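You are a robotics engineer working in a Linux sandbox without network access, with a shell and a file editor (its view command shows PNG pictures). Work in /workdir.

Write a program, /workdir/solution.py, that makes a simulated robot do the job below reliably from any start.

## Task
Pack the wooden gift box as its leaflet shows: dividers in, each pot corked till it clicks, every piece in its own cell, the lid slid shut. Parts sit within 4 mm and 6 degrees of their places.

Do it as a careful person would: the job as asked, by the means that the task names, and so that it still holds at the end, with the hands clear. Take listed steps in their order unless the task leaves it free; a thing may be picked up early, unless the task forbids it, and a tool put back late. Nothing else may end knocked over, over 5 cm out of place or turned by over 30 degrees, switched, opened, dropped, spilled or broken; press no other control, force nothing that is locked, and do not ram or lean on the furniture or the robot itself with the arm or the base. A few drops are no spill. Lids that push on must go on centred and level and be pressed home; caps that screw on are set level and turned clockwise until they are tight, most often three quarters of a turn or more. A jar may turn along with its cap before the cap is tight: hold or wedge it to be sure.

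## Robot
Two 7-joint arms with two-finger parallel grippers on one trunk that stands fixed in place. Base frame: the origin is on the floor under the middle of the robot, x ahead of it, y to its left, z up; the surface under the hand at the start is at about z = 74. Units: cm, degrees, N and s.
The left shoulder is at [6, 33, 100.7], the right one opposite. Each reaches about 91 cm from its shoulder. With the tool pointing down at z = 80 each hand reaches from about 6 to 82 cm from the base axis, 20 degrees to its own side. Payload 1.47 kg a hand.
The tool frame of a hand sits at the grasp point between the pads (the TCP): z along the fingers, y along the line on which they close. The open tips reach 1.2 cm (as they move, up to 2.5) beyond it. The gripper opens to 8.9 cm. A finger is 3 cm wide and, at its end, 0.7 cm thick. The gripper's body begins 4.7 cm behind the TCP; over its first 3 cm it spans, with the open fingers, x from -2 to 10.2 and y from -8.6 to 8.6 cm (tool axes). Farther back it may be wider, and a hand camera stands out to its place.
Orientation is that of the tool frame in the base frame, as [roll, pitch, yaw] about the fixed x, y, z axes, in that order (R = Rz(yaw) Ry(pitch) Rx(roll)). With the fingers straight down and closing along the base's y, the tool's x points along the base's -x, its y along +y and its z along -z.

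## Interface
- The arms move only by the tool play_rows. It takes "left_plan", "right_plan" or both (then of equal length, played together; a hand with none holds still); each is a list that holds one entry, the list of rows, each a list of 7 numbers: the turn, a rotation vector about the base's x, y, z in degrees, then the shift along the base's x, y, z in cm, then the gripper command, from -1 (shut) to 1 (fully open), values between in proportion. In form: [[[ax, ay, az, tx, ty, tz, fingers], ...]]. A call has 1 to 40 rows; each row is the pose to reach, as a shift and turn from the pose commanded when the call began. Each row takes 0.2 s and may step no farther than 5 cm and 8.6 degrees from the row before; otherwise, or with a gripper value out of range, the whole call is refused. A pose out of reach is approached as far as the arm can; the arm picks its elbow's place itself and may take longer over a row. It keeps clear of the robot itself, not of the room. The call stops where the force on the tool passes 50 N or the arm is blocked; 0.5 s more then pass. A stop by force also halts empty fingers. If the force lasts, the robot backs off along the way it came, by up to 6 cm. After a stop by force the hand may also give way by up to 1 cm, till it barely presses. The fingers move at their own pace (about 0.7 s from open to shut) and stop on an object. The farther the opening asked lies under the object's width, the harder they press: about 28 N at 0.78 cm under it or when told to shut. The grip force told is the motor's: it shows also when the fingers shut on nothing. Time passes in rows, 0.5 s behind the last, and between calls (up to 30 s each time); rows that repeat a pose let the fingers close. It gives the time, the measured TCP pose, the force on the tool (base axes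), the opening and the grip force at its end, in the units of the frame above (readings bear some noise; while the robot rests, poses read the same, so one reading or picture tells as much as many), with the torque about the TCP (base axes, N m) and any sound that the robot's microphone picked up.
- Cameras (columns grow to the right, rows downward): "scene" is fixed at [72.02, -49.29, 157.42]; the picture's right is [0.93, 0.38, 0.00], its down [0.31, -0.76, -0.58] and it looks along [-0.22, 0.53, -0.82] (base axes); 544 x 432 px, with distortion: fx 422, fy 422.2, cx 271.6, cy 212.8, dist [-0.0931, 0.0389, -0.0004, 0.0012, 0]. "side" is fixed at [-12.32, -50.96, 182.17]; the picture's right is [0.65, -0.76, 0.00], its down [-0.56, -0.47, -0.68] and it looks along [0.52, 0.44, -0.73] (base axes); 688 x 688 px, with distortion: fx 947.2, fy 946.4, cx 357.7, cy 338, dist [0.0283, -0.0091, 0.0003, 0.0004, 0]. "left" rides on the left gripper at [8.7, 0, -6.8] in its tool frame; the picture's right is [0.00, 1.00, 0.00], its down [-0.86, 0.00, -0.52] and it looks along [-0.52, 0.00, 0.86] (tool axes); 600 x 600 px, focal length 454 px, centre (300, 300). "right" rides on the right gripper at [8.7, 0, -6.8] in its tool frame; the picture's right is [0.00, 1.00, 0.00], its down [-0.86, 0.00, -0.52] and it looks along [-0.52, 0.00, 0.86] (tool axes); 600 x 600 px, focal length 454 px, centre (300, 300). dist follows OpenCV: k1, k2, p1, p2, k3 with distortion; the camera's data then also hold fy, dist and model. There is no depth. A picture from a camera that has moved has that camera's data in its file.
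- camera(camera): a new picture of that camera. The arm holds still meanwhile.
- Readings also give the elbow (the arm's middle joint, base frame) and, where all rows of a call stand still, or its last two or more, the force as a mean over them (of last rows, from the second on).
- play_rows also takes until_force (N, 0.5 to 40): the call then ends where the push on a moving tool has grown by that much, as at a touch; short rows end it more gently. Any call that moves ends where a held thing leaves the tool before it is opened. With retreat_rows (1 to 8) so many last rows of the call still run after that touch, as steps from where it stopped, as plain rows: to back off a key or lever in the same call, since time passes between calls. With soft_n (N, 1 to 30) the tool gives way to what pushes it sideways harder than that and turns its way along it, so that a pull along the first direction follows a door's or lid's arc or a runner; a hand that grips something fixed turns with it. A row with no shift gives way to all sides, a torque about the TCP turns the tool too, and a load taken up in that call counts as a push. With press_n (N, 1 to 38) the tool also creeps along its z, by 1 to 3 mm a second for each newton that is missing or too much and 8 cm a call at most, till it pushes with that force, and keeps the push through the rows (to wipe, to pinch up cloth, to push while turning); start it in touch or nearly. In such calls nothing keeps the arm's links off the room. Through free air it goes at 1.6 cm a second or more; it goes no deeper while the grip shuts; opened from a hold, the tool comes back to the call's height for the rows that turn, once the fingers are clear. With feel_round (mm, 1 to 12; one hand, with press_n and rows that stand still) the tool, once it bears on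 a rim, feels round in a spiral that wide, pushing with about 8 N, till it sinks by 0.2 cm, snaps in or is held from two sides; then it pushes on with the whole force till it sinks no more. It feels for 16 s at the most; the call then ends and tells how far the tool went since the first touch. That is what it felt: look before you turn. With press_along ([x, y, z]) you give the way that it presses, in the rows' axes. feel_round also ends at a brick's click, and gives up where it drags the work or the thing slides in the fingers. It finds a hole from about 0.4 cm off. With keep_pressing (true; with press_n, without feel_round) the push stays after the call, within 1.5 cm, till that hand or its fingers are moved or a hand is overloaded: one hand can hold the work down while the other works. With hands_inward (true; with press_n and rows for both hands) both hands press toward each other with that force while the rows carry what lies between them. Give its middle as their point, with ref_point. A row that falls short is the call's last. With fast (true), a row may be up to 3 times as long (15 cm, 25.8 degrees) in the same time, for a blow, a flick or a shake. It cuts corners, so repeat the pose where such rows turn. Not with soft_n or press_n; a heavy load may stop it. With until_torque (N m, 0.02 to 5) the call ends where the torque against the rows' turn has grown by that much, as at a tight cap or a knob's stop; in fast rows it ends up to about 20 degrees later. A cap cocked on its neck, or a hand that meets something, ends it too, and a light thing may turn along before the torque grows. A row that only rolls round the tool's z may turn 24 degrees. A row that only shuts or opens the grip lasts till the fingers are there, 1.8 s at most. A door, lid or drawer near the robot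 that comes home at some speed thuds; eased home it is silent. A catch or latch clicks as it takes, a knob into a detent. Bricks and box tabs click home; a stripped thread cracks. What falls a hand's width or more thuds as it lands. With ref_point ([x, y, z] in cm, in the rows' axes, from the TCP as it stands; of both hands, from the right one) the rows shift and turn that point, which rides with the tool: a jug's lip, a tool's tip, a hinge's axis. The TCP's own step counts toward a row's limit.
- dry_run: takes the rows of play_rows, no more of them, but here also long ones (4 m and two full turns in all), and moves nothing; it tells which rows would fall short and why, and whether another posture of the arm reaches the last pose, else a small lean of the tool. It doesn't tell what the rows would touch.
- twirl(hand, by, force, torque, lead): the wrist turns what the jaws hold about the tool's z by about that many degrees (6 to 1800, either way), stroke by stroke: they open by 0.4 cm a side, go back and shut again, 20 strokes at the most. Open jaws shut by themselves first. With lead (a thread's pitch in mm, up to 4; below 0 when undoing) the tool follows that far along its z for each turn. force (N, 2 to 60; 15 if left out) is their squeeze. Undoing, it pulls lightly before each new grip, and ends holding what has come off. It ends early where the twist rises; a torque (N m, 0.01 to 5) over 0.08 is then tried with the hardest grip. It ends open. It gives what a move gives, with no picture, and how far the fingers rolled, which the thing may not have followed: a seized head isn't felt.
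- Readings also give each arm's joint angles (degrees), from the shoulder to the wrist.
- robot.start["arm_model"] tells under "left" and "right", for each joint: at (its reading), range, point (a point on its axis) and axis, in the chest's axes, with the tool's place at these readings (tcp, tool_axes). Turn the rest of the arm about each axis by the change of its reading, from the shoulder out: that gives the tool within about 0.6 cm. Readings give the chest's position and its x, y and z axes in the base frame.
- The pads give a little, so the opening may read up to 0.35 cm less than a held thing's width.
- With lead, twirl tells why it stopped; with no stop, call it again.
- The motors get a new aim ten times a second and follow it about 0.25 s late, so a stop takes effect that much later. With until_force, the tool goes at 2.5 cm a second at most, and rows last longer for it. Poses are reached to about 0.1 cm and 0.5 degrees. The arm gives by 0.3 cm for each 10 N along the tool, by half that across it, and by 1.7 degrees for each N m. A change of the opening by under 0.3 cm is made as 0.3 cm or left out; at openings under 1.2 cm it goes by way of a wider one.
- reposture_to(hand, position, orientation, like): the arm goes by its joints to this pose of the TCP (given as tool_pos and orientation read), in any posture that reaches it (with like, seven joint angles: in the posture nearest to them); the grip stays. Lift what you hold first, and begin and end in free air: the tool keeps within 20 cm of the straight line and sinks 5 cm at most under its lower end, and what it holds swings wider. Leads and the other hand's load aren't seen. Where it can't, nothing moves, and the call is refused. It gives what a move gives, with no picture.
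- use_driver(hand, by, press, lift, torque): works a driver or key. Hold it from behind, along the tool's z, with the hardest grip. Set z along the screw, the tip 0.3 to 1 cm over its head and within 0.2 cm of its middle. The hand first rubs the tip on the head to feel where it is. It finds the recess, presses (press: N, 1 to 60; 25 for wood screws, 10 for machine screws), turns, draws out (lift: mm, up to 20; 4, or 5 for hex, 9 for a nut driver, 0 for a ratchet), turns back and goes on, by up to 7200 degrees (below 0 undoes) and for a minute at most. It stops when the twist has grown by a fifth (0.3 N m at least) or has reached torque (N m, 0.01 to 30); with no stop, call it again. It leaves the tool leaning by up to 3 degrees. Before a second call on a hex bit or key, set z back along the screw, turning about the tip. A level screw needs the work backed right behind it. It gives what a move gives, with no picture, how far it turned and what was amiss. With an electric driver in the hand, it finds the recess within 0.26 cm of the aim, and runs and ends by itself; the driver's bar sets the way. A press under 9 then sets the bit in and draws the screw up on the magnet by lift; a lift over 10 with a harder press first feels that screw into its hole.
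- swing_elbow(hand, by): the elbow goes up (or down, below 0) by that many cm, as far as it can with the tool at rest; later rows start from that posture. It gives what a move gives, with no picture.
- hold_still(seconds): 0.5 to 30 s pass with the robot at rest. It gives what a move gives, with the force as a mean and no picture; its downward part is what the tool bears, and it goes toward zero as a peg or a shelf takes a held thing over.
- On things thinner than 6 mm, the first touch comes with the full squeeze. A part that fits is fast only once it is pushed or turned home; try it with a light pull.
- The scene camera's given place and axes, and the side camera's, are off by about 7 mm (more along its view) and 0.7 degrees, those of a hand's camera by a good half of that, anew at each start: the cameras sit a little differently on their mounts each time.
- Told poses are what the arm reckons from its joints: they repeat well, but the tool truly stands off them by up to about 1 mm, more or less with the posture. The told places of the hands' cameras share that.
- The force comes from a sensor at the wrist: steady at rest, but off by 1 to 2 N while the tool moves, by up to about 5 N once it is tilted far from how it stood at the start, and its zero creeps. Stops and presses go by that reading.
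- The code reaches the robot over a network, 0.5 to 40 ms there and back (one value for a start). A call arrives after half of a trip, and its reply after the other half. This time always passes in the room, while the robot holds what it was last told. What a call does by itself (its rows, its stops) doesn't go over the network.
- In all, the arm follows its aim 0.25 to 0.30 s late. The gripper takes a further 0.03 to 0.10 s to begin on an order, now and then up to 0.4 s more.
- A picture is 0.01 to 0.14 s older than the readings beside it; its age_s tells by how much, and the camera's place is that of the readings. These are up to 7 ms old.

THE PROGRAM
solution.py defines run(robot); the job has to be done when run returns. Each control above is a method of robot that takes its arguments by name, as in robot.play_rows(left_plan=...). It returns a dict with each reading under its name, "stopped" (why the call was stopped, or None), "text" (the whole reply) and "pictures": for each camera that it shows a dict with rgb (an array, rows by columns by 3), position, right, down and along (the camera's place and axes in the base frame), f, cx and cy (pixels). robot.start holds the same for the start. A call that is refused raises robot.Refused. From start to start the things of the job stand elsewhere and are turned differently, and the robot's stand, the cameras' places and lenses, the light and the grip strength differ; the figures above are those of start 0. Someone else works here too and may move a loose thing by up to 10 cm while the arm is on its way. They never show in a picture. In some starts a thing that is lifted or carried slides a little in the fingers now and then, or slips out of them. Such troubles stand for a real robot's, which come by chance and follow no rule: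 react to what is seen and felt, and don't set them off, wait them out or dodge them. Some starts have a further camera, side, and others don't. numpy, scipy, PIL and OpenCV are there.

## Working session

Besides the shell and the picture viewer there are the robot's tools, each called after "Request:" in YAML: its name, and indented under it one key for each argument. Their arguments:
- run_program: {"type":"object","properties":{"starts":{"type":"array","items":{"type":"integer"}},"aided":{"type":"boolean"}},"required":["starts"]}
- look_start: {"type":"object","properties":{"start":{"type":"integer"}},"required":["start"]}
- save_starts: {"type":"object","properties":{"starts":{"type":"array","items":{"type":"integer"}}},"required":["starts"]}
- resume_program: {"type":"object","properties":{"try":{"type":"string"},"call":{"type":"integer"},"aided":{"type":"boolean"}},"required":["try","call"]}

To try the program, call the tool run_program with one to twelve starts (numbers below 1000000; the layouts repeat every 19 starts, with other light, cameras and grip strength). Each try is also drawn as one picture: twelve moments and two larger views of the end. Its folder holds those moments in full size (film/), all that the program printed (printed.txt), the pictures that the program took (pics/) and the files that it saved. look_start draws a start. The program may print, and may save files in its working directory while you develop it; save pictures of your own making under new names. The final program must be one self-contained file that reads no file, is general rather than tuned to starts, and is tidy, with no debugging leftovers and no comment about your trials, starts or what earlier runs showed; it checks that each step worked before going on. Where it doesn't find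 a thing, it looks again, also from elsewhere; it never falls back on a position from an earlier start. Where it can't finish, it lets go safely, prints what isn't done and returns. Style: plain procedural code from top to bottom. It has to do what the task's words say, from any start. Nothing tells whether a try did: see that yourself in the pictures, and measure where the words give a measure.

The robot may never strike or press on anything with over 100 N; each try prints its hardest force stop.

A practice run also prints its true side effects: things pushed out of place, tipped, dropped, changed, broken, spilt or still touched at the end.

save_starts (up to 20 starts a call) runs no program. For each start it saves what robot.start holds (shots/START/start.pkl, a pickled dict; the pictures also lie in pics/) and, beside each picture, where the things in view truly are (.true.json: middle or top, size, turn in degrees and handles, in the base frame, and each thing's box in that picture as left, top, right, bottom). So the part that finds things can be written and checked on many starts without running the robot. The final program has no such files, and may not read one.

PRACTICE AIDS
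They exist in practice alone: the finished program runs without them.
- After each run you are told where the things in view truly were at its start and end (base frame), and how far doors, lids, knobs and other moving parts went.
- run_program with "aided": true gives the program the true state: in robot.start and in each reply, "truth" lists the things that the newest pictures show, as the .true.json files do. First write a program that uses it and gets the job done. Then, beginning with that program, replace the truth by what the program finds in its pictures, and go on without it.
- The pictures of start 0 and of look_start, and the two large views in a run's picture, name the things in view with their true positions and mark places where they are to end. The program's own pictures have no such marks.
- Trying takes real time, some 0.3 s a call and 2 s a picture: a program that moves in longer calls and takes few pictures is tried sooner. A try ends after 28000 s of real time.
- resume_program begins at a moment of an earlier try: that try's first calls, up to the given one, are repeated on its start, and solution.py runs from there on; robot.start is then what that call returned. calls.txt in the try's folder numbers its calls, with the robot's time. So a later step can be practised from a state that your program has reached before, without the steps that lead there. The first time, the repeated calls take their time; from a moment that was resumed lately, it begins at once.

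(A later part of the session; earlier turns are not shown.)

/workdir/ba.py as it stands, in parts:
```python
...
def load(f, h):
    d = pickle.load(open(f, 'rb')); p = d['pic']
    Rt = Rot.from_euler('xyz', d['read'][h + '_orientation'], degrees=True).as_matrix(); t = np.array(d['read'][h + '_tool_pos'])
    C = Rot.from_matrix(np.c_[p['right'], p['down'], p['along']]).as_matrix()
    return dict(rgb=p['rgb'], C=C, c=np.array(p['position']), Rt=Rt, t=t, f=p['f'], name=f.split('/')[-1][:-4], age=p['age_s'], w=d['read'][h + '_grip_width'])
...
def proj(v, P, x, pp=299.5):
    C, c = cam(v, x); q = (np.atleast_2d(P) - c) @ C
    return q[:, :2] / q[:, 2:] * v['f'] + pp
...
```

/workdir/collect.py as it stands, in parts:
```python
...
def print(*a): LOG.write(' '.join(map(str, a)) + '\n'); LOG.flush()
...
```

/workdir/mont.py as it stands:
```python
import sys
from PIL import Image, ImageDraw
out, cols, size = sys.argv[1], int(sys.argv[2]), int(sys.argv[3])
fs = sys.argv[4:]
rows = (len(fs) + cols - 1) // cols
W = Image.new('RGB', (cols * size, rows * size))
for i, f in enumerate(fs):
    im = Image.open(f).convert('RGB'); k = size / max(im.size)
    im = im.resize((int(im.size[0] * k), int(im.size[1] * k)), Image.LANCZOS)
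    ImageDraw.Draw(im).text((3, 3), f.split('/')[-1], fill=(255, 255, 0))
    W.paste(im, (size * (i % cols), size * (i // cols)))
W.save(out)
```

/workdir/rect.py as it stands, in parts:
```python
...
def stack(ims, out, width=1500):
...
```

```bash
cd /workdir; cat collect.py; python3 -c "
import pickle,json
d=pickle.load(open('runs/008_start6/Ls0.pkl','rb'))
print(json.dumps(d['truth'])[:3500])
print({k:(v if k!='rgb' else 0) for k,v in d['pic'].items()})
"; R=runs/008_start6; python3 mont.py tmp/a.png 3 520 $R/Ls0.png $R/Ls1.png $R/Ls2.png $R/Rs0.png $R/Rs1.png $R/Rs2.png
```

```text
import numpy as np, pickle
from scipy.spatial.transform import Rotation as Rot
from PIL import Image
S = {}
SIDE = {'left': 1, 'right': -1}
def upd(r):
    S['r'] = r
    return r
def pose(h):
    r = S['r']
    return np.array(r[h + '_tool_pos'], float), Rot.from_euler('xyz', r[h + '_orientation'], degrees=True).as_matrix()
def down(yaw=0, pitch=0):
    return (Rot.from_euler('z', yaw, degrees=True) * Rot.from_euler('y', -pitch, degrees=True) * Rot.from_euler('xyz', [180, 0, 180], degrees=True)).as_matrix()
def wrap(a): return (a + 180) % 360 - 180
def rel_yaw(h, p, yaw):
    rad = np.degrees(np.arctan2(p[1] - 33 * SIDE[h], p[0] - 6))
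    return rad + SIDE[h] * ((SIDE[h] * (yaw - rad) + 10) % 360 - 10)
def move(robot, h, p, yaw, pitch=0, g=None, step=4.5, quiet=False, **kw):
    p0, R0 = pose(h)
    g = S.get(h + 'g', 1.0) if g is None else g
    S[h + 'g'] = g
    y0 = np.degrees(np.arctan2(-R0[0, 1], R0[1, 1])); t0 = np.degrees(np.arctan2(R0[2, 0], R0[2,2]*-1)) * -1
    y0 = S.get(h + 'yaw', 0) + wrap(y0 - S.get(h + 'yaw', 0)); y1 = rel_yaw(h, p, yaw)
    d = np.array(p) - p0
    n = int(max(1, np.ceil(np.linalg.norm(d) / step), np.ceil(np.hypot(y1 - y0, pitch - t0) / 7.5)))
    e = Rot.from_matrix(down(y0, t0).T @ R0).as_rotvec()
    n += int(np.degrees(np.linalg.norm(e)) / 2)
    P = [(p0 + d * k / n, down(y0 + (y1 - y0) * k / n, t0 + (pitch - t0) * k / n) @ Rot.from_rotvec(e * (1 - k / n)).as_matrix()) for k in range(1, n + 1)]
    for i in range(0, n, 22):
        p0, R0 = pose(h)
        rows = [[float(x) for x in [*Rot.from_matrix(R @ R0.T).as_rotvec(degrees=True), *(q - p0), g]] for q, R in P[i:i + 22]]
        try: r = upd(robot.play_rows(**{h + '_plan': [rows]}, **kw))
        except robot.Refused as ex: print(ex); break
    S[h + 'yaw'] = y1; S[h + 'pitch'] = pitch
    q, R = pose(h)
    if not quiet: print(h, 'to', np.round(p, 1), round(y1), pitch, 'err', np.round(q - p, 2), round(np.degrees(Rot.from_matrix(R @ down(yaw, pitch).T).magnitude()), 1), r['stopped'], r[h+'_joint angles'], r[h+'_elbow'])
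    return r
def shot(robot, cam, name):
    r = robot.camera(camera=cam)
    pic = r['pictures'][cam]
    Image.fromarray(pic['rgb']).save(name + '.png')
    pickle.dump({'pic': pic, 'read': {k: v for k, v in S['r'].items() if k != 'pictures'}, 'truth': r.get('truth')}, open(name + '.pkl', 'wb'))
    return r
def view(robot, h, P, yaw, pitch, dist, ang, name, g=None):
    R = down(yaw, pitch)
    ray = R @ np.array([-np.sin(np.radians(ang)), 0, np.cos(np.radians(ang))])
    p = np.array(P) - ray * dist - R @ np.array([8.7, 0, -6.8])
    move(robot, h, p, yaw, pitch, g)
    shot(robot, h, name)
def tip(w): return 1.15 + np.sqrt(5.5 ** 2 - (w / 2 - .9) ** 2) - 4.204
def G(w): return w / 4.45 - 1
def info(r, h, tag=''):
    print(tag, 't', r['time'], r[h + '_tool_pos'], r[h + '_orientation'], 'F', r[h + '_wrist_force'], 'M', r[h + '_moment'], 'w', r[h + '_grip_width'], r[h + '_gripper_force'], r['stopped'], {k: v for k, v in r.items() if not k.startswith(('left_', 'right_', 'chest', 'left joints', 'right joints')) and k not in ('text', 'time', 'stopped', 'truth', 'pictures')})
def grip(robot, h, w):
    S[h + 'g'] = G(w)
    r = upd(robot.play_rows(**{h + '_plan': [[[0, 0, 0, 0, 0, 0, G(w)]]]})); return r
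def planar(h, p, yaw):
    d = np.array(p[:2]) - [6, 33 * SIDE[h]]; az = np.degrees(np.arctan2(d[1], d[0]))
    rho = np.hypot(*d) - 7.6; a = p[2] + 24.7 - 100.7; D = np.hypot(rho, a)
    l1, l2 = 29.77, 35.12
    up = np.degrees(np.arctan2(rho, a) - np.arccos((l1 * l1 + D * D - l2 * l2) / (2 * l1 * D)))
    bend = 180 - np.degrees(np.arccos((l1 * l1 + l2 * l2 - D * D) / (2 * l1 * l2)))
    j2 = up - 10.16; j4 = bend + 10.16 + 12.75
    return [float(x) for x in (-az * SIDE[h], j2, 0, j4, 0, 180 - j2 - j4, (SIDE[h] * (yaw - az)) % 360 - 180)]
def jump(robot, h, p, yaw):
    like = planar(h, p, yaw)
    t = S['r']['time']
    r = upd(robot.reposture_to(hand=h, position=[float(x) for x in p], orientation=Rot.from_matrix(down(yaw)).as_euler('xyz', degrees=True).tolist(), like=like))
    S[h + 'yaw'] = rel_yaw(h, p, yaw); S[h + 'pitch'] = 0
    pass
def reach(h, p): return np.hypot(p[0] - 6, p[1] - 33 * SIDE[h])
LOG = open('log.txt', 'w')
def print(*a): LOG.write(' '.join(map(str, a)) + '\n'); LOG.flush()
def run(robot):
    upd(robot.start)
    T = {}
    def see(h, name):
        r = shot(robot, h, name)
        for t in r['truth']:
            key = t['name']
            if key in ('cork', 'short divider'):
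                old = [k for k in T if k.startswith(key) and np.linalg.norm(np.array(T[k]['centre']) - t['centre']) < 1.5]
                key = old[0] if old else key + str(len(T))
            if key in T and np.linalg.norm(np.array(T[key]['centre']) - t['centre']) > 1.5 and S.get('hold') != key: print('MOVED', S['r']['time'], key, T[key]['centre'], t['centre'], t['yaw'])
            T[key] = t
        return r['truth']
    def park(h): jump(robot, h, [30, 48 * SIDE[h], 104], 60 * SIDE[h])
    park('right')
    for h in ['left', 'right']:
        s = SIDE[h]; c = h[0].upper()
        jump(robot, h, [44, 30 * s, 108], 20 * s)
        move(robot, h, [44, 30 * s, 110], 12 * s, -15, quiet=True); see(h, c + 's0')
        grip(robot, h, 4.5); see(h, c + 'f0')
        move(robot, h, [44, 7 * s, 110], 0, -15, g=G(1), quiet=True); see(h, c + 'f1')
        grip(robot, h, 8.9); see(h, c + 's1')
        move(robot, h, [60, 18 * s, 102], 0, -12, quiet=True); see(h, c + 's2')
        B = np.array(T['gift box']['centre'])
        for k, rel in enumerate([25, 110, 190, 280]):
            az = np.degrees(np.arctan2(B[1] - 33 * s, B[0] - 6))
            p = B[:2] - np.array([np.cos(np.radians(az)), np.sin(np.radians(az))]) * max(2, reach(h, B) - 63)
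            jump(robot, h, [*p, 95], az + s * rel); see(h, c + f'b{k}')
        park(h)
    names = [k for k in T if any(w in k for w in ('pot', 'burner', 'match h', 'cork', 'long div', 'lid')) ]
    prev = None
    for n, k in enumerate(names):
        t = T[k]; P = np.array(t['centre'][:2]); top = t['foot_top_z'][1]; w = 3.3 if 'pot' in k else 2.7
        if 'mould' in k: continue
        if 'lid' in k: P = P + 7.6 * np.array([np.cos(np.radians(t['yaw'])), np.sin(np.radians(t['yaw']))]); w = 1.6
        h = min(SIDE, key=lambda h: reach(h, P)); c = h[0].upper()
        if reach(h, P) > 68: continue
        if prev and prev != h: park(prev)
        prev = h
        d = P - np.array(T['gift box']['centre'][:2]); yaw = np.degrees(np.arctan2(-d[1], -d[0]))
        if 'div' in k: yaw = 180; w = .3
        if 'lid' in k: yaw = t['yaw'] + 90
        az = np.degrees(np.arctan2(P[1] - 33 * SIDE[h], P[0] - 6))
        if abs(wrap(yaw - az)) < 35: yaw = yaw + 180 if 'lid' in k else az + 35 * np.sign(wrap(yaw - az))
        z = top - (0.65 if 'pot' in k else 1.3) + tip(w)
        jump(robot, h, [*P, 90], yaw)
        move(robot, h, [*P, z + 5], yaw, g=G(w + 2.2), quiet=True); see(h, c + f'p{n}a')
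        if 'cork' not in k and 'lid' not in k and np.linalg.norm(np.array(T[k]['centre'][:2]) - P) > .5: move(robot, h, [*P, 90], yaw, quiet=True); continue
        r = move(robot, h, [*P, z], yaw, until_force=6, quiet=True)
        if r['stopped']: print('BLOCKED', k); move(robot, h, [*P, 90], yaw, quiet=True); continue
        upd(robot.play_rows(**{h + '_plan': [[[0, 0, 0, 0, 0, 0, -1]]]})); S[h + 'g'] = -1; S['hold'] = k; P = pose(h)[0][:2]
        w0 = S['r'][h + '_grip_width']
        def rel(tag):
            p, R = pose(h); tr = [x for x in see(h, c + f'p{n}{tag}') if x['name'] == t['name']]
            if not tr: print('REL', k, tag, 'unseen', S['r'][h + '_grip_width'], S['r']['stopped']); return
            x = min(tr, key=lambda x: np.linalg.norm(np.array(x['centre']) - p))
            print('REL', k, tag, np.round(R.T @ (np.array(x['centre']) - p), 1), x['tilt'], x['yaw'], S['r'][h + '_grip_width'], S['r']['stopped'], S['r'].get('heard'), S['r']['time'])
            return np.linalg.norm(np.array(x['centre']) - p)
        move(robot, h, [*P, z + 9], yaw, quiet=True); rel('b')
        Q = P + (np.array([42, 0]) - P) * .6
        if S['r'][h + '_grip_width'] > w0 - .2:
            move(robot, h, [*Q, z + 9], yaw, quiet=True)
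            if not S['r']['stopped']: move(robot, h, [*P, z + 9], yaw, quiet=True)
            rel('c')
        if S['r'][h + '_grip_width'] > w0 - .2 and not S['r']['stopped']:
            move(robot, h, [*P, z + 2], yaw, quiet=True); move(robot, h, [*P, z], yaw, until_force=5, quiet=True)
            upd(robot.play_rows(**{h + '_plan': [[[0, 0, 0, 0, 0, 0, G(w + 1.5)]]]})); S[h + 'g'] = G(w + 1.5)
        else: print('LOST', k, S['r']['text'][:300])
        move(robot, h, [*pose(h)[0][:2], 90], yaw, quiet=True); T[k]['centre'] = t['centre']
    park(h)
    h = 'left'; t = T['gift box']; B = np.array(t['centre'][:2]); a = np.radians(t['yaw']); v = np.array([-np.sin(a), np.cos(a)])
    P = min([B + 5.6 * v, B - 5.6 * v], key=lambda p: reach(h, p))
    if reach(h, P) > 68: return
    yaw = max([t['yaw'], t['yaw'] + 180], key=lambda y: abs(wrap(y - np.degrees(np.arctan2(P[1] - 33, P[0] - 6)))))
    jump(robot, h, [*P, 90], yaw); move(robot, h, [*P, 86], yaw, g=G(3.5), quiet=True); see(h, 'Lw0')
    info(move(robot, h, [*P, 79 + tip(1)], yaw, until_force=6, quiet=True), h, 'BOX'); grip(robot, h, 0)
    info(move(robot, h, [*P, 87 + tip(1)], yaw, step=1.5, quiet=True), h, 'BOX'); print('BOX', see(h, 'Lw1')[0])
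    info(move(robot, h, [P[0] - 4, P[1], 87 + tip(1)], yaw + 20, step=1.5, quiet=True), h, 'BOX'); print('BOX', see(h, 'Lw2')[0])
    move(robot, h, [*P, 87 + tip(1)], yaw, quiet=True)
    info(move(robot, h, [*P, 78.5 + tip(1)], yaw, until_force=8, quiet=True), h, 'BOX'); grip(robot, h, 3); move(robot, h, [*P, 90], yaw, quiet=True)
[{"name": "gift box", "centre": [54.2, 0.3, 77.7], "size": [17.4, 12.1, 7.5], "yaw": -104.0, "tilt": 0, "foot_top_z": [74.0, 81.5]}, {"name": "long divider", "centre": [51.5, 19.1, 76.1], "size": [15.5, 0.3, 3.4], "yaw": 0.0, "tilt": 0, "foot_top_z": [74.4, 77.8]}, {"name": "short divider", "centre": [51.5, 15.5, 76.1], "size": [10.2, 0.3, 3.4], "yaw": 0.0, "tilt": 0, "foot_top_z": [74.4, 77.8]}, {"name": "short divider", "centre": [51.5, 11.9, 76.1], "size": [10.2, 0.3, 3.4], "yaw": 0.0, "tilt": 0, "foot_top_z": [74.4, 77.8]}, {"name": "red pot", "centre": [41.9, 8.1, 76.2], "size": [4.4, 4.4, 4.4], "yaw": -92.0, "tilt": 0, "foot_top_z": [74.0, 78.4]}, {"name": "green pot", "centre": [30.4, 33.5, 76.2], "size": [4.4, 4.4, 4.4], "yaw": -177.0, "tilt": 0, "foot_top_z": [74.0, 78.4]}, {"name": "purple pot", "centre": [40.5, -6.4, 76.2], "size": [4.4, 4.4, 4.4], "yaw": 170.0, "tilt": 0, "foot_top_z": [74.0, 78.4]}, {"name": "yellow pot", "centre": [33.4, -4.2, 76.2], "size": [4.4, 4.4, 4.4], "yaw": -65.0, "tilt": 0, "foot_top_z": [74.0, 78.4]}, {"name": "brass burner", "centre": [41.0, -19.3, 76.8], "size": [4.3, 4.3, 5.6], "yaw": 30.0, "tilt": 0, "foot_top_z": [74.0, 79.6]}, {"name": "match holder", "centre": [31.1, 8.5, 76.8], "size": [4.3, 4.3, 5.6], "yaw": 27.0, "tilt": 0, "foot_top_z": [74.0, 79.6]}, {"name": "sliding lid", "centre": [53.1, -29.3, 75.0], "size": [16.8, 11.0, 2.1], "yaw": 180.0, "tilt": 0, "foot_top_z": [74.0, 76.1]}, {"name":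 "cork", "centre": [38.9, -28.1, 75.0], "size": [2.8, 2.8, 2.1], "yaw": 88.0, "tilt": 0, "foot_top_z": [74.0, 76.1]}, {"name": "cork", "centre": [32.5, -28.4, 75.0], "size": [2.8, 2.8, 2.1], "yaw": -61.0, "tilt": 0, "foot_top_z": [74.0, 76.1]}, {"name": "cork", "centre": [33.8, -22.4, 75.0], "size": [2.8, 2.8, 2.1], "yaw": -129.0, "tilt": 0, "foot_top_z": [74.0, 76.1]}, {"name": "cork", "centre": [56.3, -19.1, 75.0], "size": [2.8, 2.8, 2.1], "yaw": -39.0, "tilt": 0, "foot_top_z": [74.0, 76.1]}, {"name": "mould half", "centre": [32.3, -50.0, 76.3], "size": [11.2, 1.6, 4.6], "yaw": -90.0, "tilt": 0, "foot_top_z": [74.0, 78.6]}]
{'position': array([ 37.56,  28.59, 118.79]), 'right': array([-0.2054,  0.9787,  0.    ]), 'down': array([0.9394, 0.1972, 0.2803]), 'along': array([ 0.2743,  0.0577, -0.9599]), 'f': 454.1, 'cx': 300.0, 'cy': 300.0, 'age_s': 0.046, 'rgb': 0}
```

View /workdir/tmp/a.png

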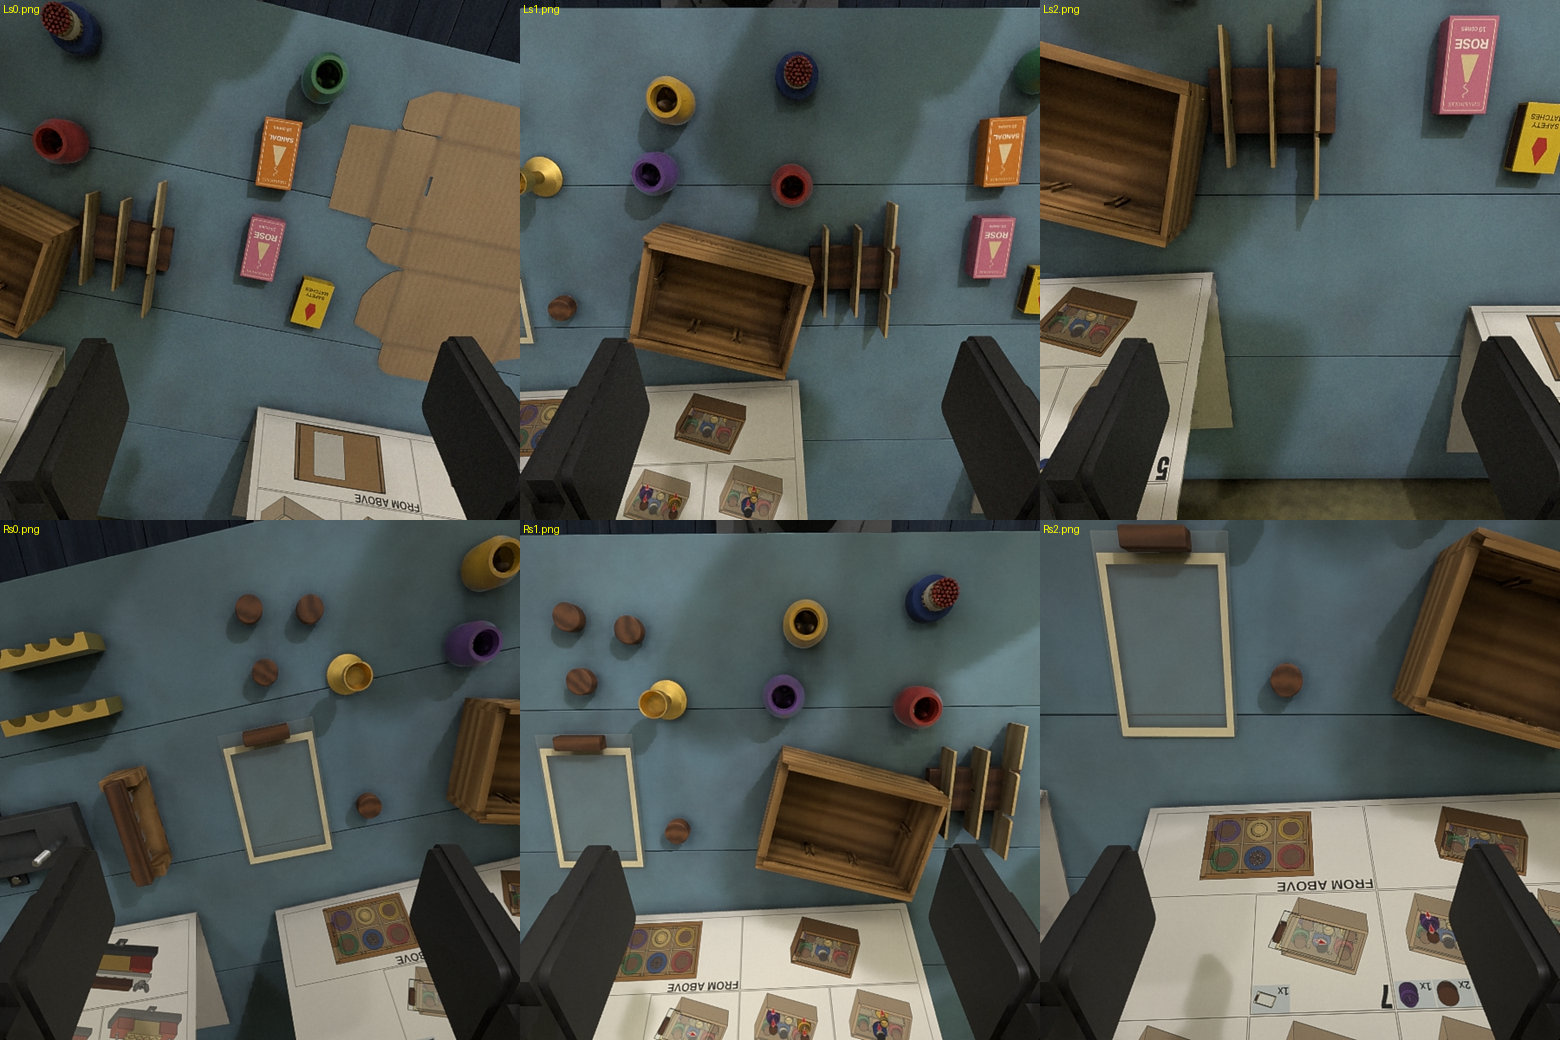

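View /workdir/start0/pics/000_scene.png

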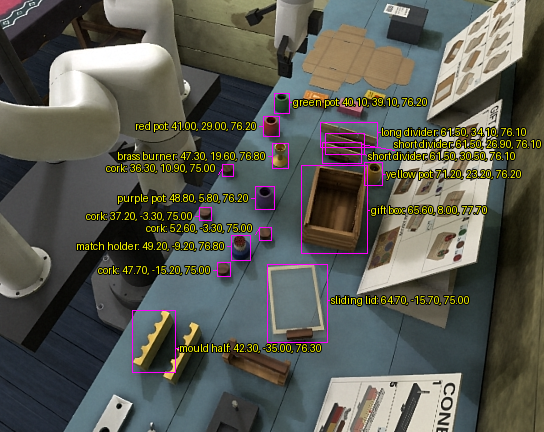

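```bash
cd /workdir; python3 - <<'E'
from rect import *
ims=[]
for n in ['Ls1','Lf0','Lf1']:
    v=load(f'runs/008_start6/{n}.pkl','left'); print(v['w'], v['rgb'].shape)
    im=v['rgb'][330:600].astype(np.float32); im=(255*(im/200).clip(0,1)**.55).astype(np.uint8)
    ims.append(cv2.resize(im,None,fx=2,fy=2,interpolation=cv2.INTER_CUBIC))
stack(ims,'tmp/a.png',1200)
E
```

```text
8.89 (600, 600, 3)
4.52 (600, 600, 3)
1.05 (600, 600, 3)
```

View /workdir/tmp/a.png

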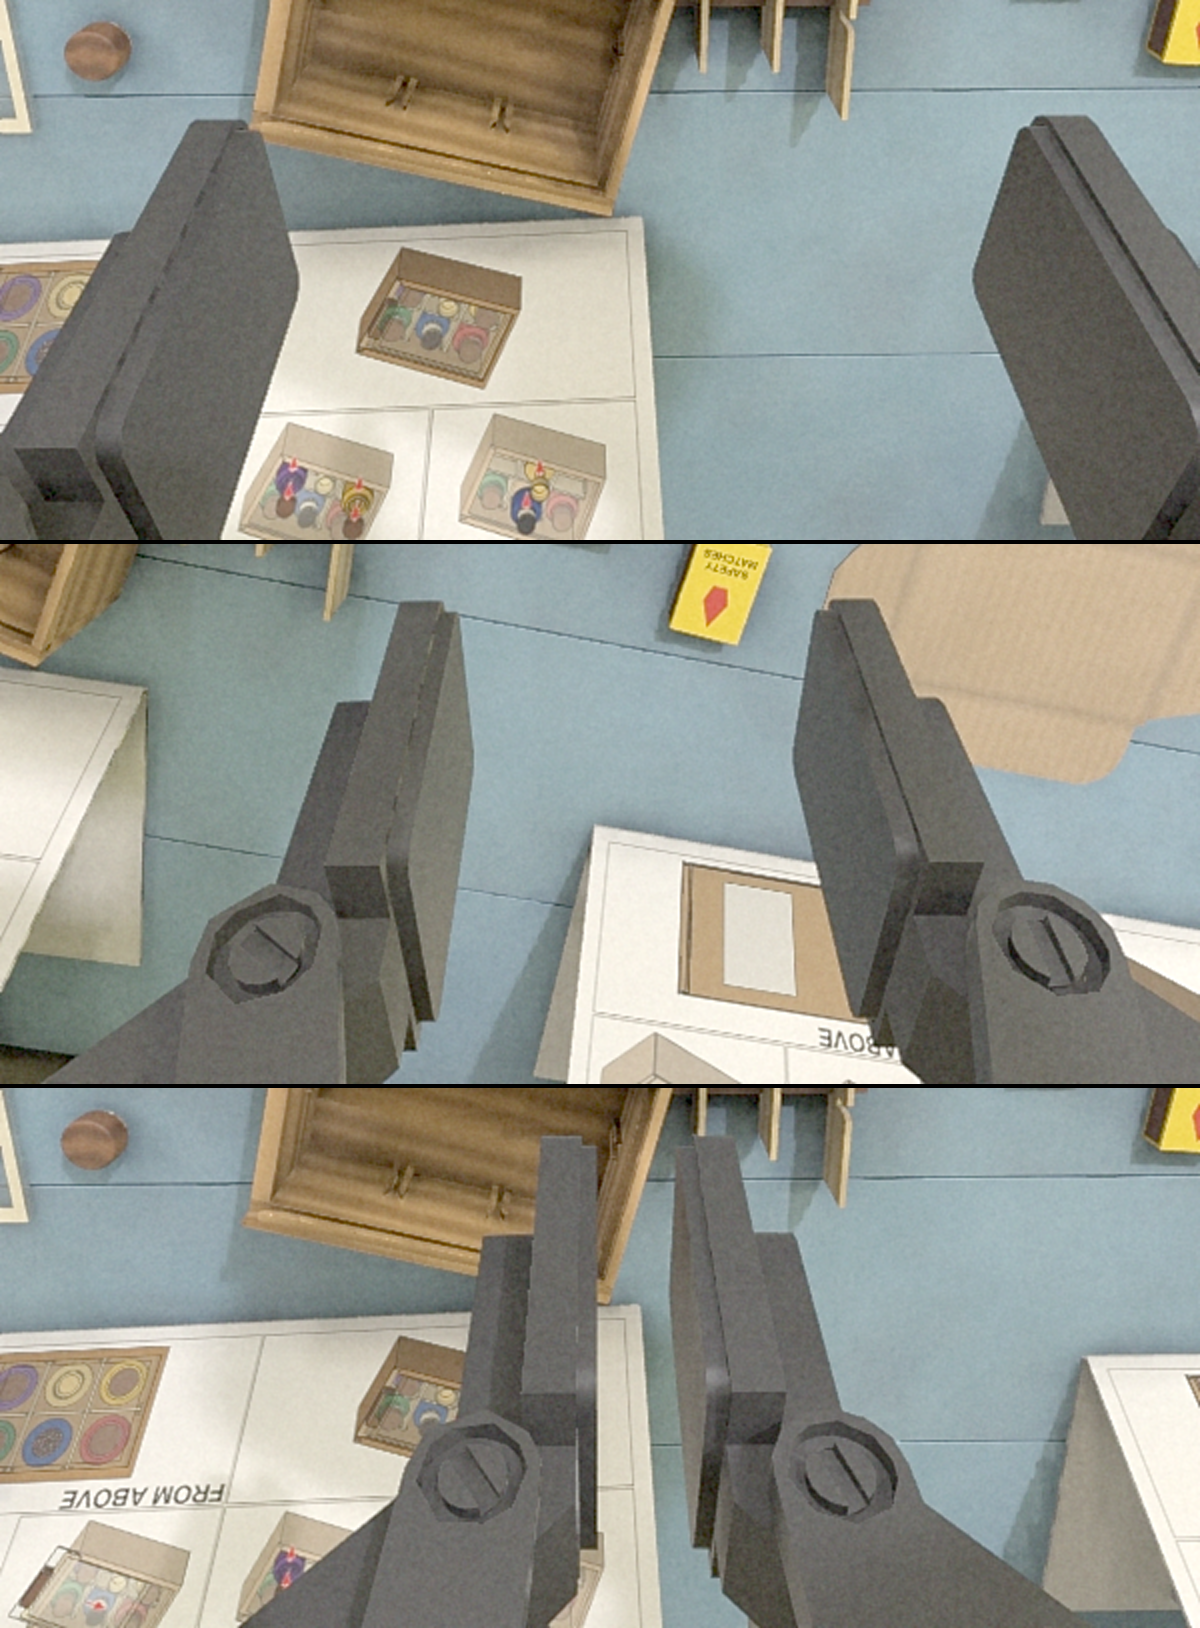

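```bash
cd /workdir; cat > tmp/col.py <<'E'
import sys; sys.path.insert(0,'.')
from ba import *
import matplotlib; matplotlib.use('Agg')
import matplotlib.pyplot as plt
runs=sorted(glob.glob('runs/007*')+glob.glob('runs/008*'))
D={}
def add(k,px): D.setdefault(k,[]).append(px)
for run in runs:
  for h in ['left','right']:
    V=[];T=[]
    for n in ['s0','s1','s2','b0','b2']:
        f=f'{run}/{h[0].upper()}{n}.pkl'; V.append(load(f,h)); T.append(pickle.load(open(f,'rb'))['truth'])
    L=[np.log(cv2.GaussianBlur(v['rgb'],(0,0),1).astype(np.float32)+6) for v in V]
    a=np.concatenate([l[:380:4,::4].reshape(-1,3) for l in L[:3]])
    blue=a[(a[:,2]-a[:,0])>np.percentile(a[:,2]-a[:,0],50)]
    tab=np.median(blue,0); print(run[-7:],h,np.exp(tab).round(), (tab-tab[1]).round(2))
    for v,l,tr in zip(V,L,T):
        l=l-tab
        def px(P):
            uv=proj(v,P,np.zeros(6)); uv=uv[(uv>5).all(1)&(uv[:,0]<595)&(uv[:,1]<380)].astype(int)
            return l[uv[:,1],uv[:,0]]
        for t in tr:
            c=np.array([*t['centre'][:2],74]); an=np.random.rand(12)*6.283; ring=np.c_[np.cos(an),np.sin(an),0*an]
            R=Rot.from_euler('z',t['yaw'],degrees=True).as_matrix()
            n=t['name']
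            if 'pot' in n: add(n,px(c+ring*1.6+[0,0,2.5])); add('table',px(c+ring*5))
            if n=='cork': add(n,px(c+ring*.5+[0,0,1.5]))
            if 'burner' in n: add(n,px(c+ring*.7+[0,0,5])); add(n,px(c+ring*1.2+[0,0,.5]))
            if 'match h' in n: add(n,px(c+ring*1.6+[0,0,1]))
            if 'gift' in n: add(n,px(c+(np.random.rand(40,3)*[15,10,6]-[7.5,5,-.5])@R.T))
            if 'lid' in n: add('frame',px(c+np.c_[np.random.rand(20)*12-7,np.sign(np.random.randn(20))*4.9,np.zeros(20)+.3]@R.T)); add('glass',px(c+(np.random.rand(10,3)*[10,7,0]-[6,3.5,-.3])@R.T))
pickle.dump(D,open('tmp/col.pkl','wb'))
fig,ax=plt.subplots(1,2,figsize=(17,9))
col={'red pot':'r','green pot':'g','purple pot':'m','yellow pot':'y','table':'c','cork':'saddlebrown','brass burner':'orange','match holder':'b','gift box':'k','frame':'gray','glass':'lime'}
for k,p in D.items():
    p=np.concatenate(p); p=p[np.random.permutation(len(p))[:900]]
    ax[0].plot(p[:,0]-p[:,1],p[:,2]-p[:,1],'.',ms=2,color=col[k],label=k); ax[1].plot(p[:,0]-p[:,2],p[:,1],'.',ms=2,color=col[k])
ax[0].grid();ax[1].grid();ax[0].legend(markerscale=6);ax[0].set_xlabel('R-G');ax[0].set_ylabel('B-G');ax[1].set_xlabel('R-B');ax[1].set_ylabel('G')
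plt.tight_layout();plt.savefig('tmp/a.png',dpi=85)
E
python3 tmp/col.py; grep -H BLOCKED runs/00[78]*/log.txt runs/007*/printed.txt
```

```text
runs/008_start10/log.txt:BLOCKED cork14
runs/007_start4/printed.txt:BLOCKED cork14Traceback (most recent call last):
  File "/workdir/tmp/col.py", line 3, in <module>
    import matplotlib; matplotlib.use('Agg')
    ^^^^^^^^^^^^^^^^^
ModuleNotFoundError: No module named 'matplotlib'
```

```bash
cd /workdir; python3 - <<'E'
s=open('tmp/col.py').read()
s=s.replace("import matplotlib; matplotlib.use('Agg')\nimport matplotlib.pyplot as plt\n","")
s=s[:s.index('fig,ax')]+'''
col={'red pot':(0,0,255),'green pot':(0,160,0),'purple pot':(200,0,200),'yellow pot':(0,220,220),'table':(200,200,0),'cork':(20,70,140),'brass burner':(0,140,255),'match holder':(255,0,0),'gift box':(0,0,0),'frame':(150,150,150),'glass':(0,255,0)}
W=np.full((800,1600,3),255,np.uint8)
for t in np.arange(-2,2.1,.5):
    for o in (0,800):
        cv2.line(W,(int(o+400+t*200),0),(int(o+400+t*200),800),(220,220,220)); cv2.line(W,(o,int(400-t*200)),(o+800,int(400-t*200)),(220,220,220))
for i,(k,p) in enumerate(D.items()):
    p=np.concatenate(p); p=p[np.random.permutation(len(p))[:1200]]
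    cv2.putText(W,k,(5,20+18*i),0,.5,col[k])
    for q in p:
        cv2.circle(W,(int(400+200*(q[0]-q[1])),int(400-200*(q[2]-q[1]))),1,col[k],-1); cv2.circle(W,(int(1200+200*(q[0]-q[2])),int(400-200*q[1])),1,col[k],-1)
cv2.imwrite('tmp/a.png',W)
'''
open('tmp/col.py','w').write(s)
E
python3 tmp/col.py; python3 - <<'E'
import pickle,glob,numpy as np
for r in ['runs/008_start10','runs/007_start4']:
    for f in sorted(glob.glob(r+'/?p*a.pkl')):
        d=pickle.load(open(f,'rb')); h='left' if '/Lp' in f else 'right'
        import os
        if not os.path.exists(f.replace('a.pkl','b.pkl')): print(f,d['read'][h+'_tool_pos'],d['read'][h+'_orientation'],d['read'][h+'_grip_width'],[(t['name'],t['centre'],t['yaw']) for t in d['truth']])
E
```

```text
_start1 left [ 86. 105. 115.] [-0.2   0.    0.09]
_start1 right [ 75.  93. 104.] [-0.22  0.    0.11]
runs/008_start10/Lp3a.pkl [50.8, 0.9, 85.21] [179.9, 0.1, 109.4] 5.52 [('gift box', [65.3, -9.5, 77.7], 8.0), ('long divider', [61.4, 14.1, 76.1], 0.0), ('short divider', [61.5, 10.5, 76.1], 0.0), ('short divider', [61.5, 6.9, 76.1], 0.0), ('red pot', [42.9, -10.7, 76.2], 178.0), ('green pot', [42.6, 1.7, 76.2], -157.0), ('purple pot', [49.6, -1.7, 76.2], 49.0), ('yellow pot', [45.5, 11.2, 76.2], 12.0), ('brass burner', [72.5, -29.5, 76.8], -3.0), ('match holder', [47.0, -30.5, 76.8], -67.0), ('sliding lid', [60.4, -33.1, 75.0], -85.0), ('cork', [49.8, -22.2, 75.0], 175.0), ('cork', [50.2, -16.3, 75.0], 84.0), ('cork', [47.9, -37.5, 75.0], -152.0), ('cork', [49.0, -9.4, 75.0], 155.0), ('sandal packet', [48.5, 25.5, 75.1], -87.0)]Traceback (most recent call last):
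  File "/workdir/tmp/col.py", line 22, in <module>
    R=Rot.from_euler('z',t['yaw'],degrees=True).as_matrix()
                         ~^^^^^^^
KeyError: 'yaw'
Traceback (most recent call last):
  File "<stdin>", line 6, in <module>
KeyError: 'yaw'
```

View /workdir/tmp/a.png

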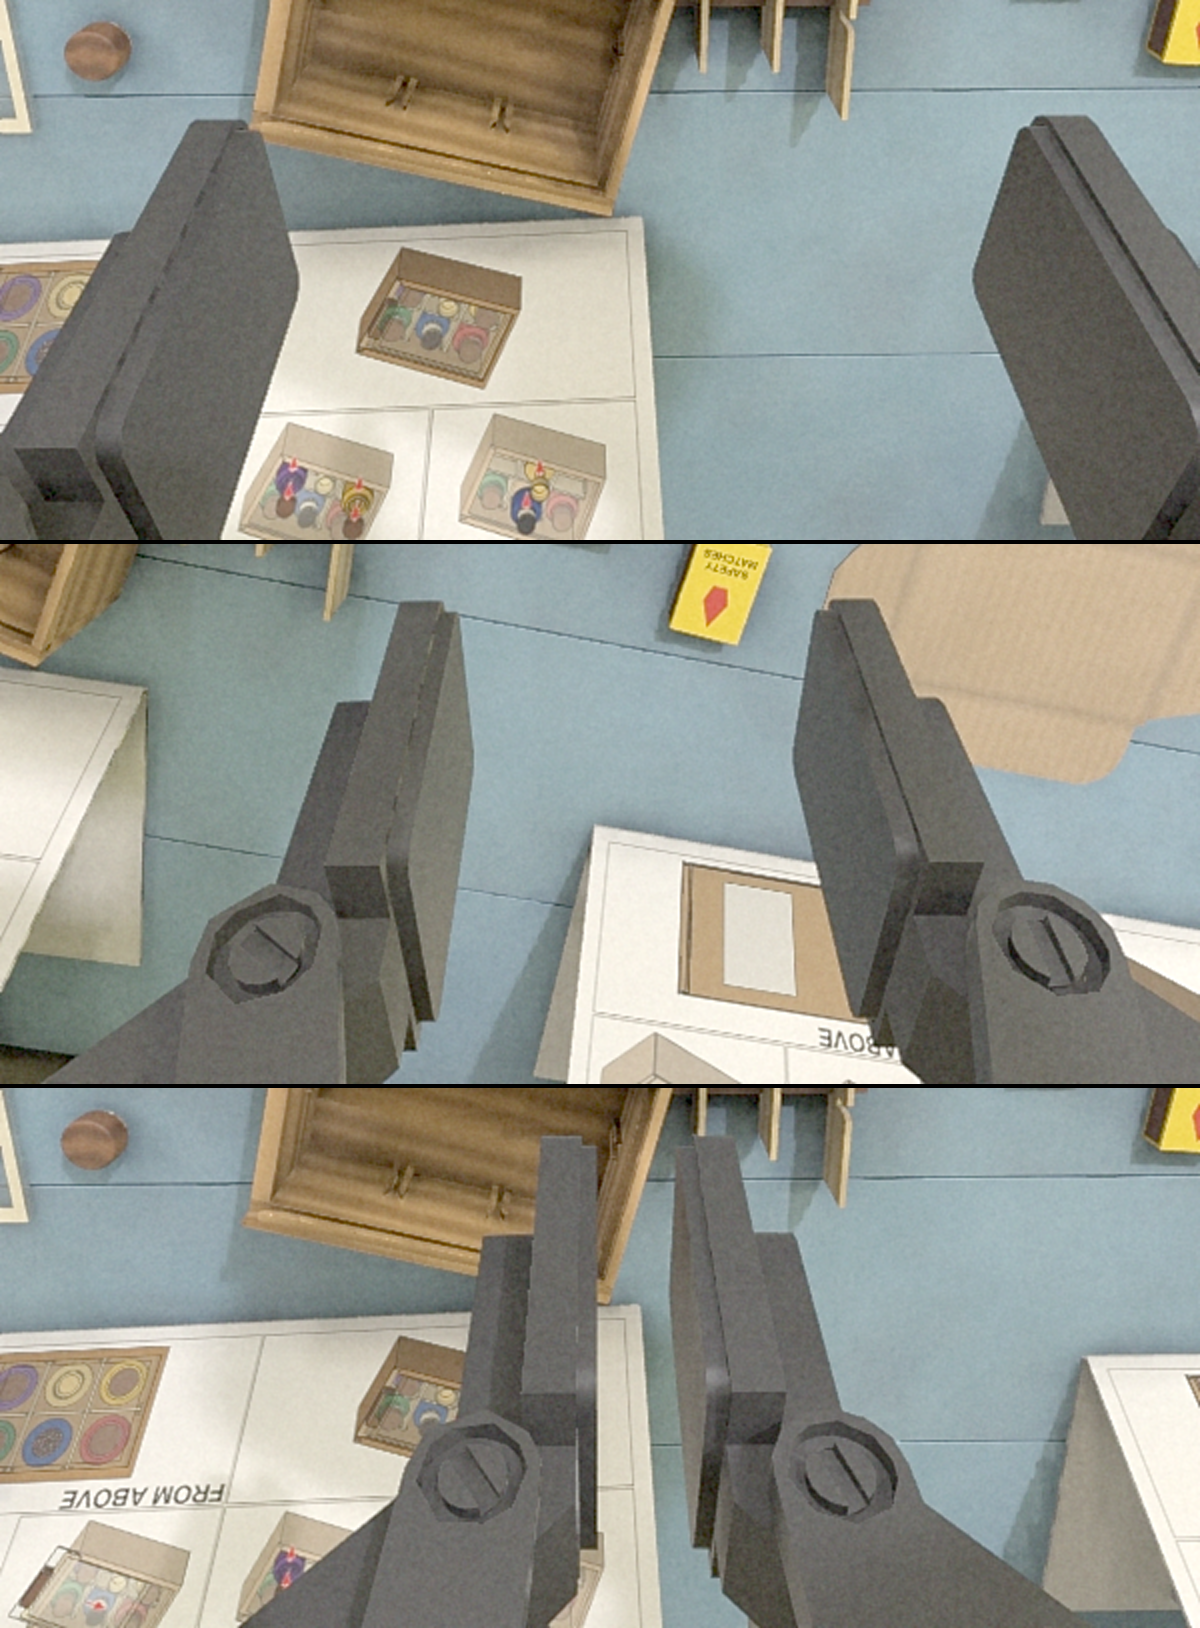

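```bash
cd /workdir; sed -i "s/t\['yaw'\]/t.get('yaw',0)/" tmp/col.py; python3 tmp/col.py | tr '\n' ';'; python3 - <<'E'
import pickle,glob,os,numpy as np
for r in ['runs/007_start4']:
    for f in sorted(glob.glob(r+'/?p*a.pkl')):
        d=pickle.load(open(f,'rb')); h='left' if '/Lp' in f else 'right'
        if not os.path.exists(f.replace('a.pkl','b.pkl')): print(f,d['read'][h+'_tool_pos'],d['read'][h+'_orientation'],d['read'][h+'_grip_width'],[(t['name'],t['centre'],t.get('yaw')) for t in d['truth'] if np.linalg.norm(np.array(t['centre'])-d['read'][h+'_tool_pos'])<20])
E
```

```text
_start1 left [ 86. 105. 115.] [-0.2   0.    0.09];_start1 right [ 75.  93. 104.] [-0.22  0.    0.11];_start2 left [ 88. 110. 119.] [-0.22  0.    0.08];_start2 right [ 94. 117. 126.] [-0.22  0.    0.07];_start3 left [39. 44. 50.] [-0.12  0.    0.13];_start3 right [43. 49. 57.] [-0.13  0.    0.15];_start4 left [ 90. 106. 110.] [-0.16  0.    0.04];_start4 right [ 87. 104. 110.] [-0.18  0.    0.06];start10 left [ 90. 109. 113.] [-0.19  0.    0.04];start10 right [ 96. 128. 140.] [-0.29  0.    0.09];start11 left [40. 45. 52.] [-0.12  0.    0.14];start11 right [41. 46. 54.] [-0.12  0.    0.16];start13 left [43. 47. 53.] [-0.09  0.    0.12];start13 right [45. 51. 59.] [-0.13  0.    0.15];start17 left [ 92. 112. 122.] [-0.2   0.    0.09];start17 right [ 83.  99. 107.] [-0.18  0.    0.08];start18 left [ 89. 105. 112.] [-0.17  0.    0.06];start18 right [ 80. 100. 107.] [-0.22  0.    0.07];_start6 left [ 87. 105. 110.] [-0.19  0.    0.05];_start6 right [79. 95. 99.] [-0.18  0.    0.04];_start8 left [ 84. 105. 114.] [-0.22  0.    0.08];_start8 right [ 84. 101. 109.] [-0.18  0.    0.08];_start9 left [ 88. 116. 121.] [-0.28  0.    0.04];_start9 right [ 84. 106. 114.] [-0.23  0.    0.07];runs/007_start4/Rp11a.pkl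 [54.48, -13.05, 83.13] [-179.3, 0.9, -122.6] 5.17 [('gift box', [62.7, -6.7, 77.7], 89.0), ('red pot', [44.4, -11.8, 76.2], -19.0), ('yellow pot', [41.0, -22.7, 76.2], 175.0), ('brass burner', [50.9, -21.0, 76.8], 96.0), ('match holder', [52.6, -30.2, 76.8], -52.0), ('cork', [54.0, -13.1, 75.0], -101.0)]Traceback (most recent call last):
  File "/workdir/tmp/col.py", line 39, in <module>
    cv2.putText(W,k,(5,20+18*i),0,.5,col[k])
                                     ~~~^^^
KeyError: 'gift box leaflet'
```

```bash
cd /workdir; sed -i "s/if 'gift' in n/if n=='gift box'/" tmp/col.py; python3 tmp/col.py >/dev/null; python3 mont.py tmp/b.png 4 390 runs/007_start3/{Ls1,Rs0}.png runs/008_start11/{Ls1,Rs0}.png runs/008_start13/{Ls1,Rs0}.png runs/008_start9/{Ls1,Rs0}.png; python3 mont.py tmp/c.png 7 225 $(for i in $(seq 0 18); do ls shots/$i/pics/*right.png; done)
```

```text
(no output)
```

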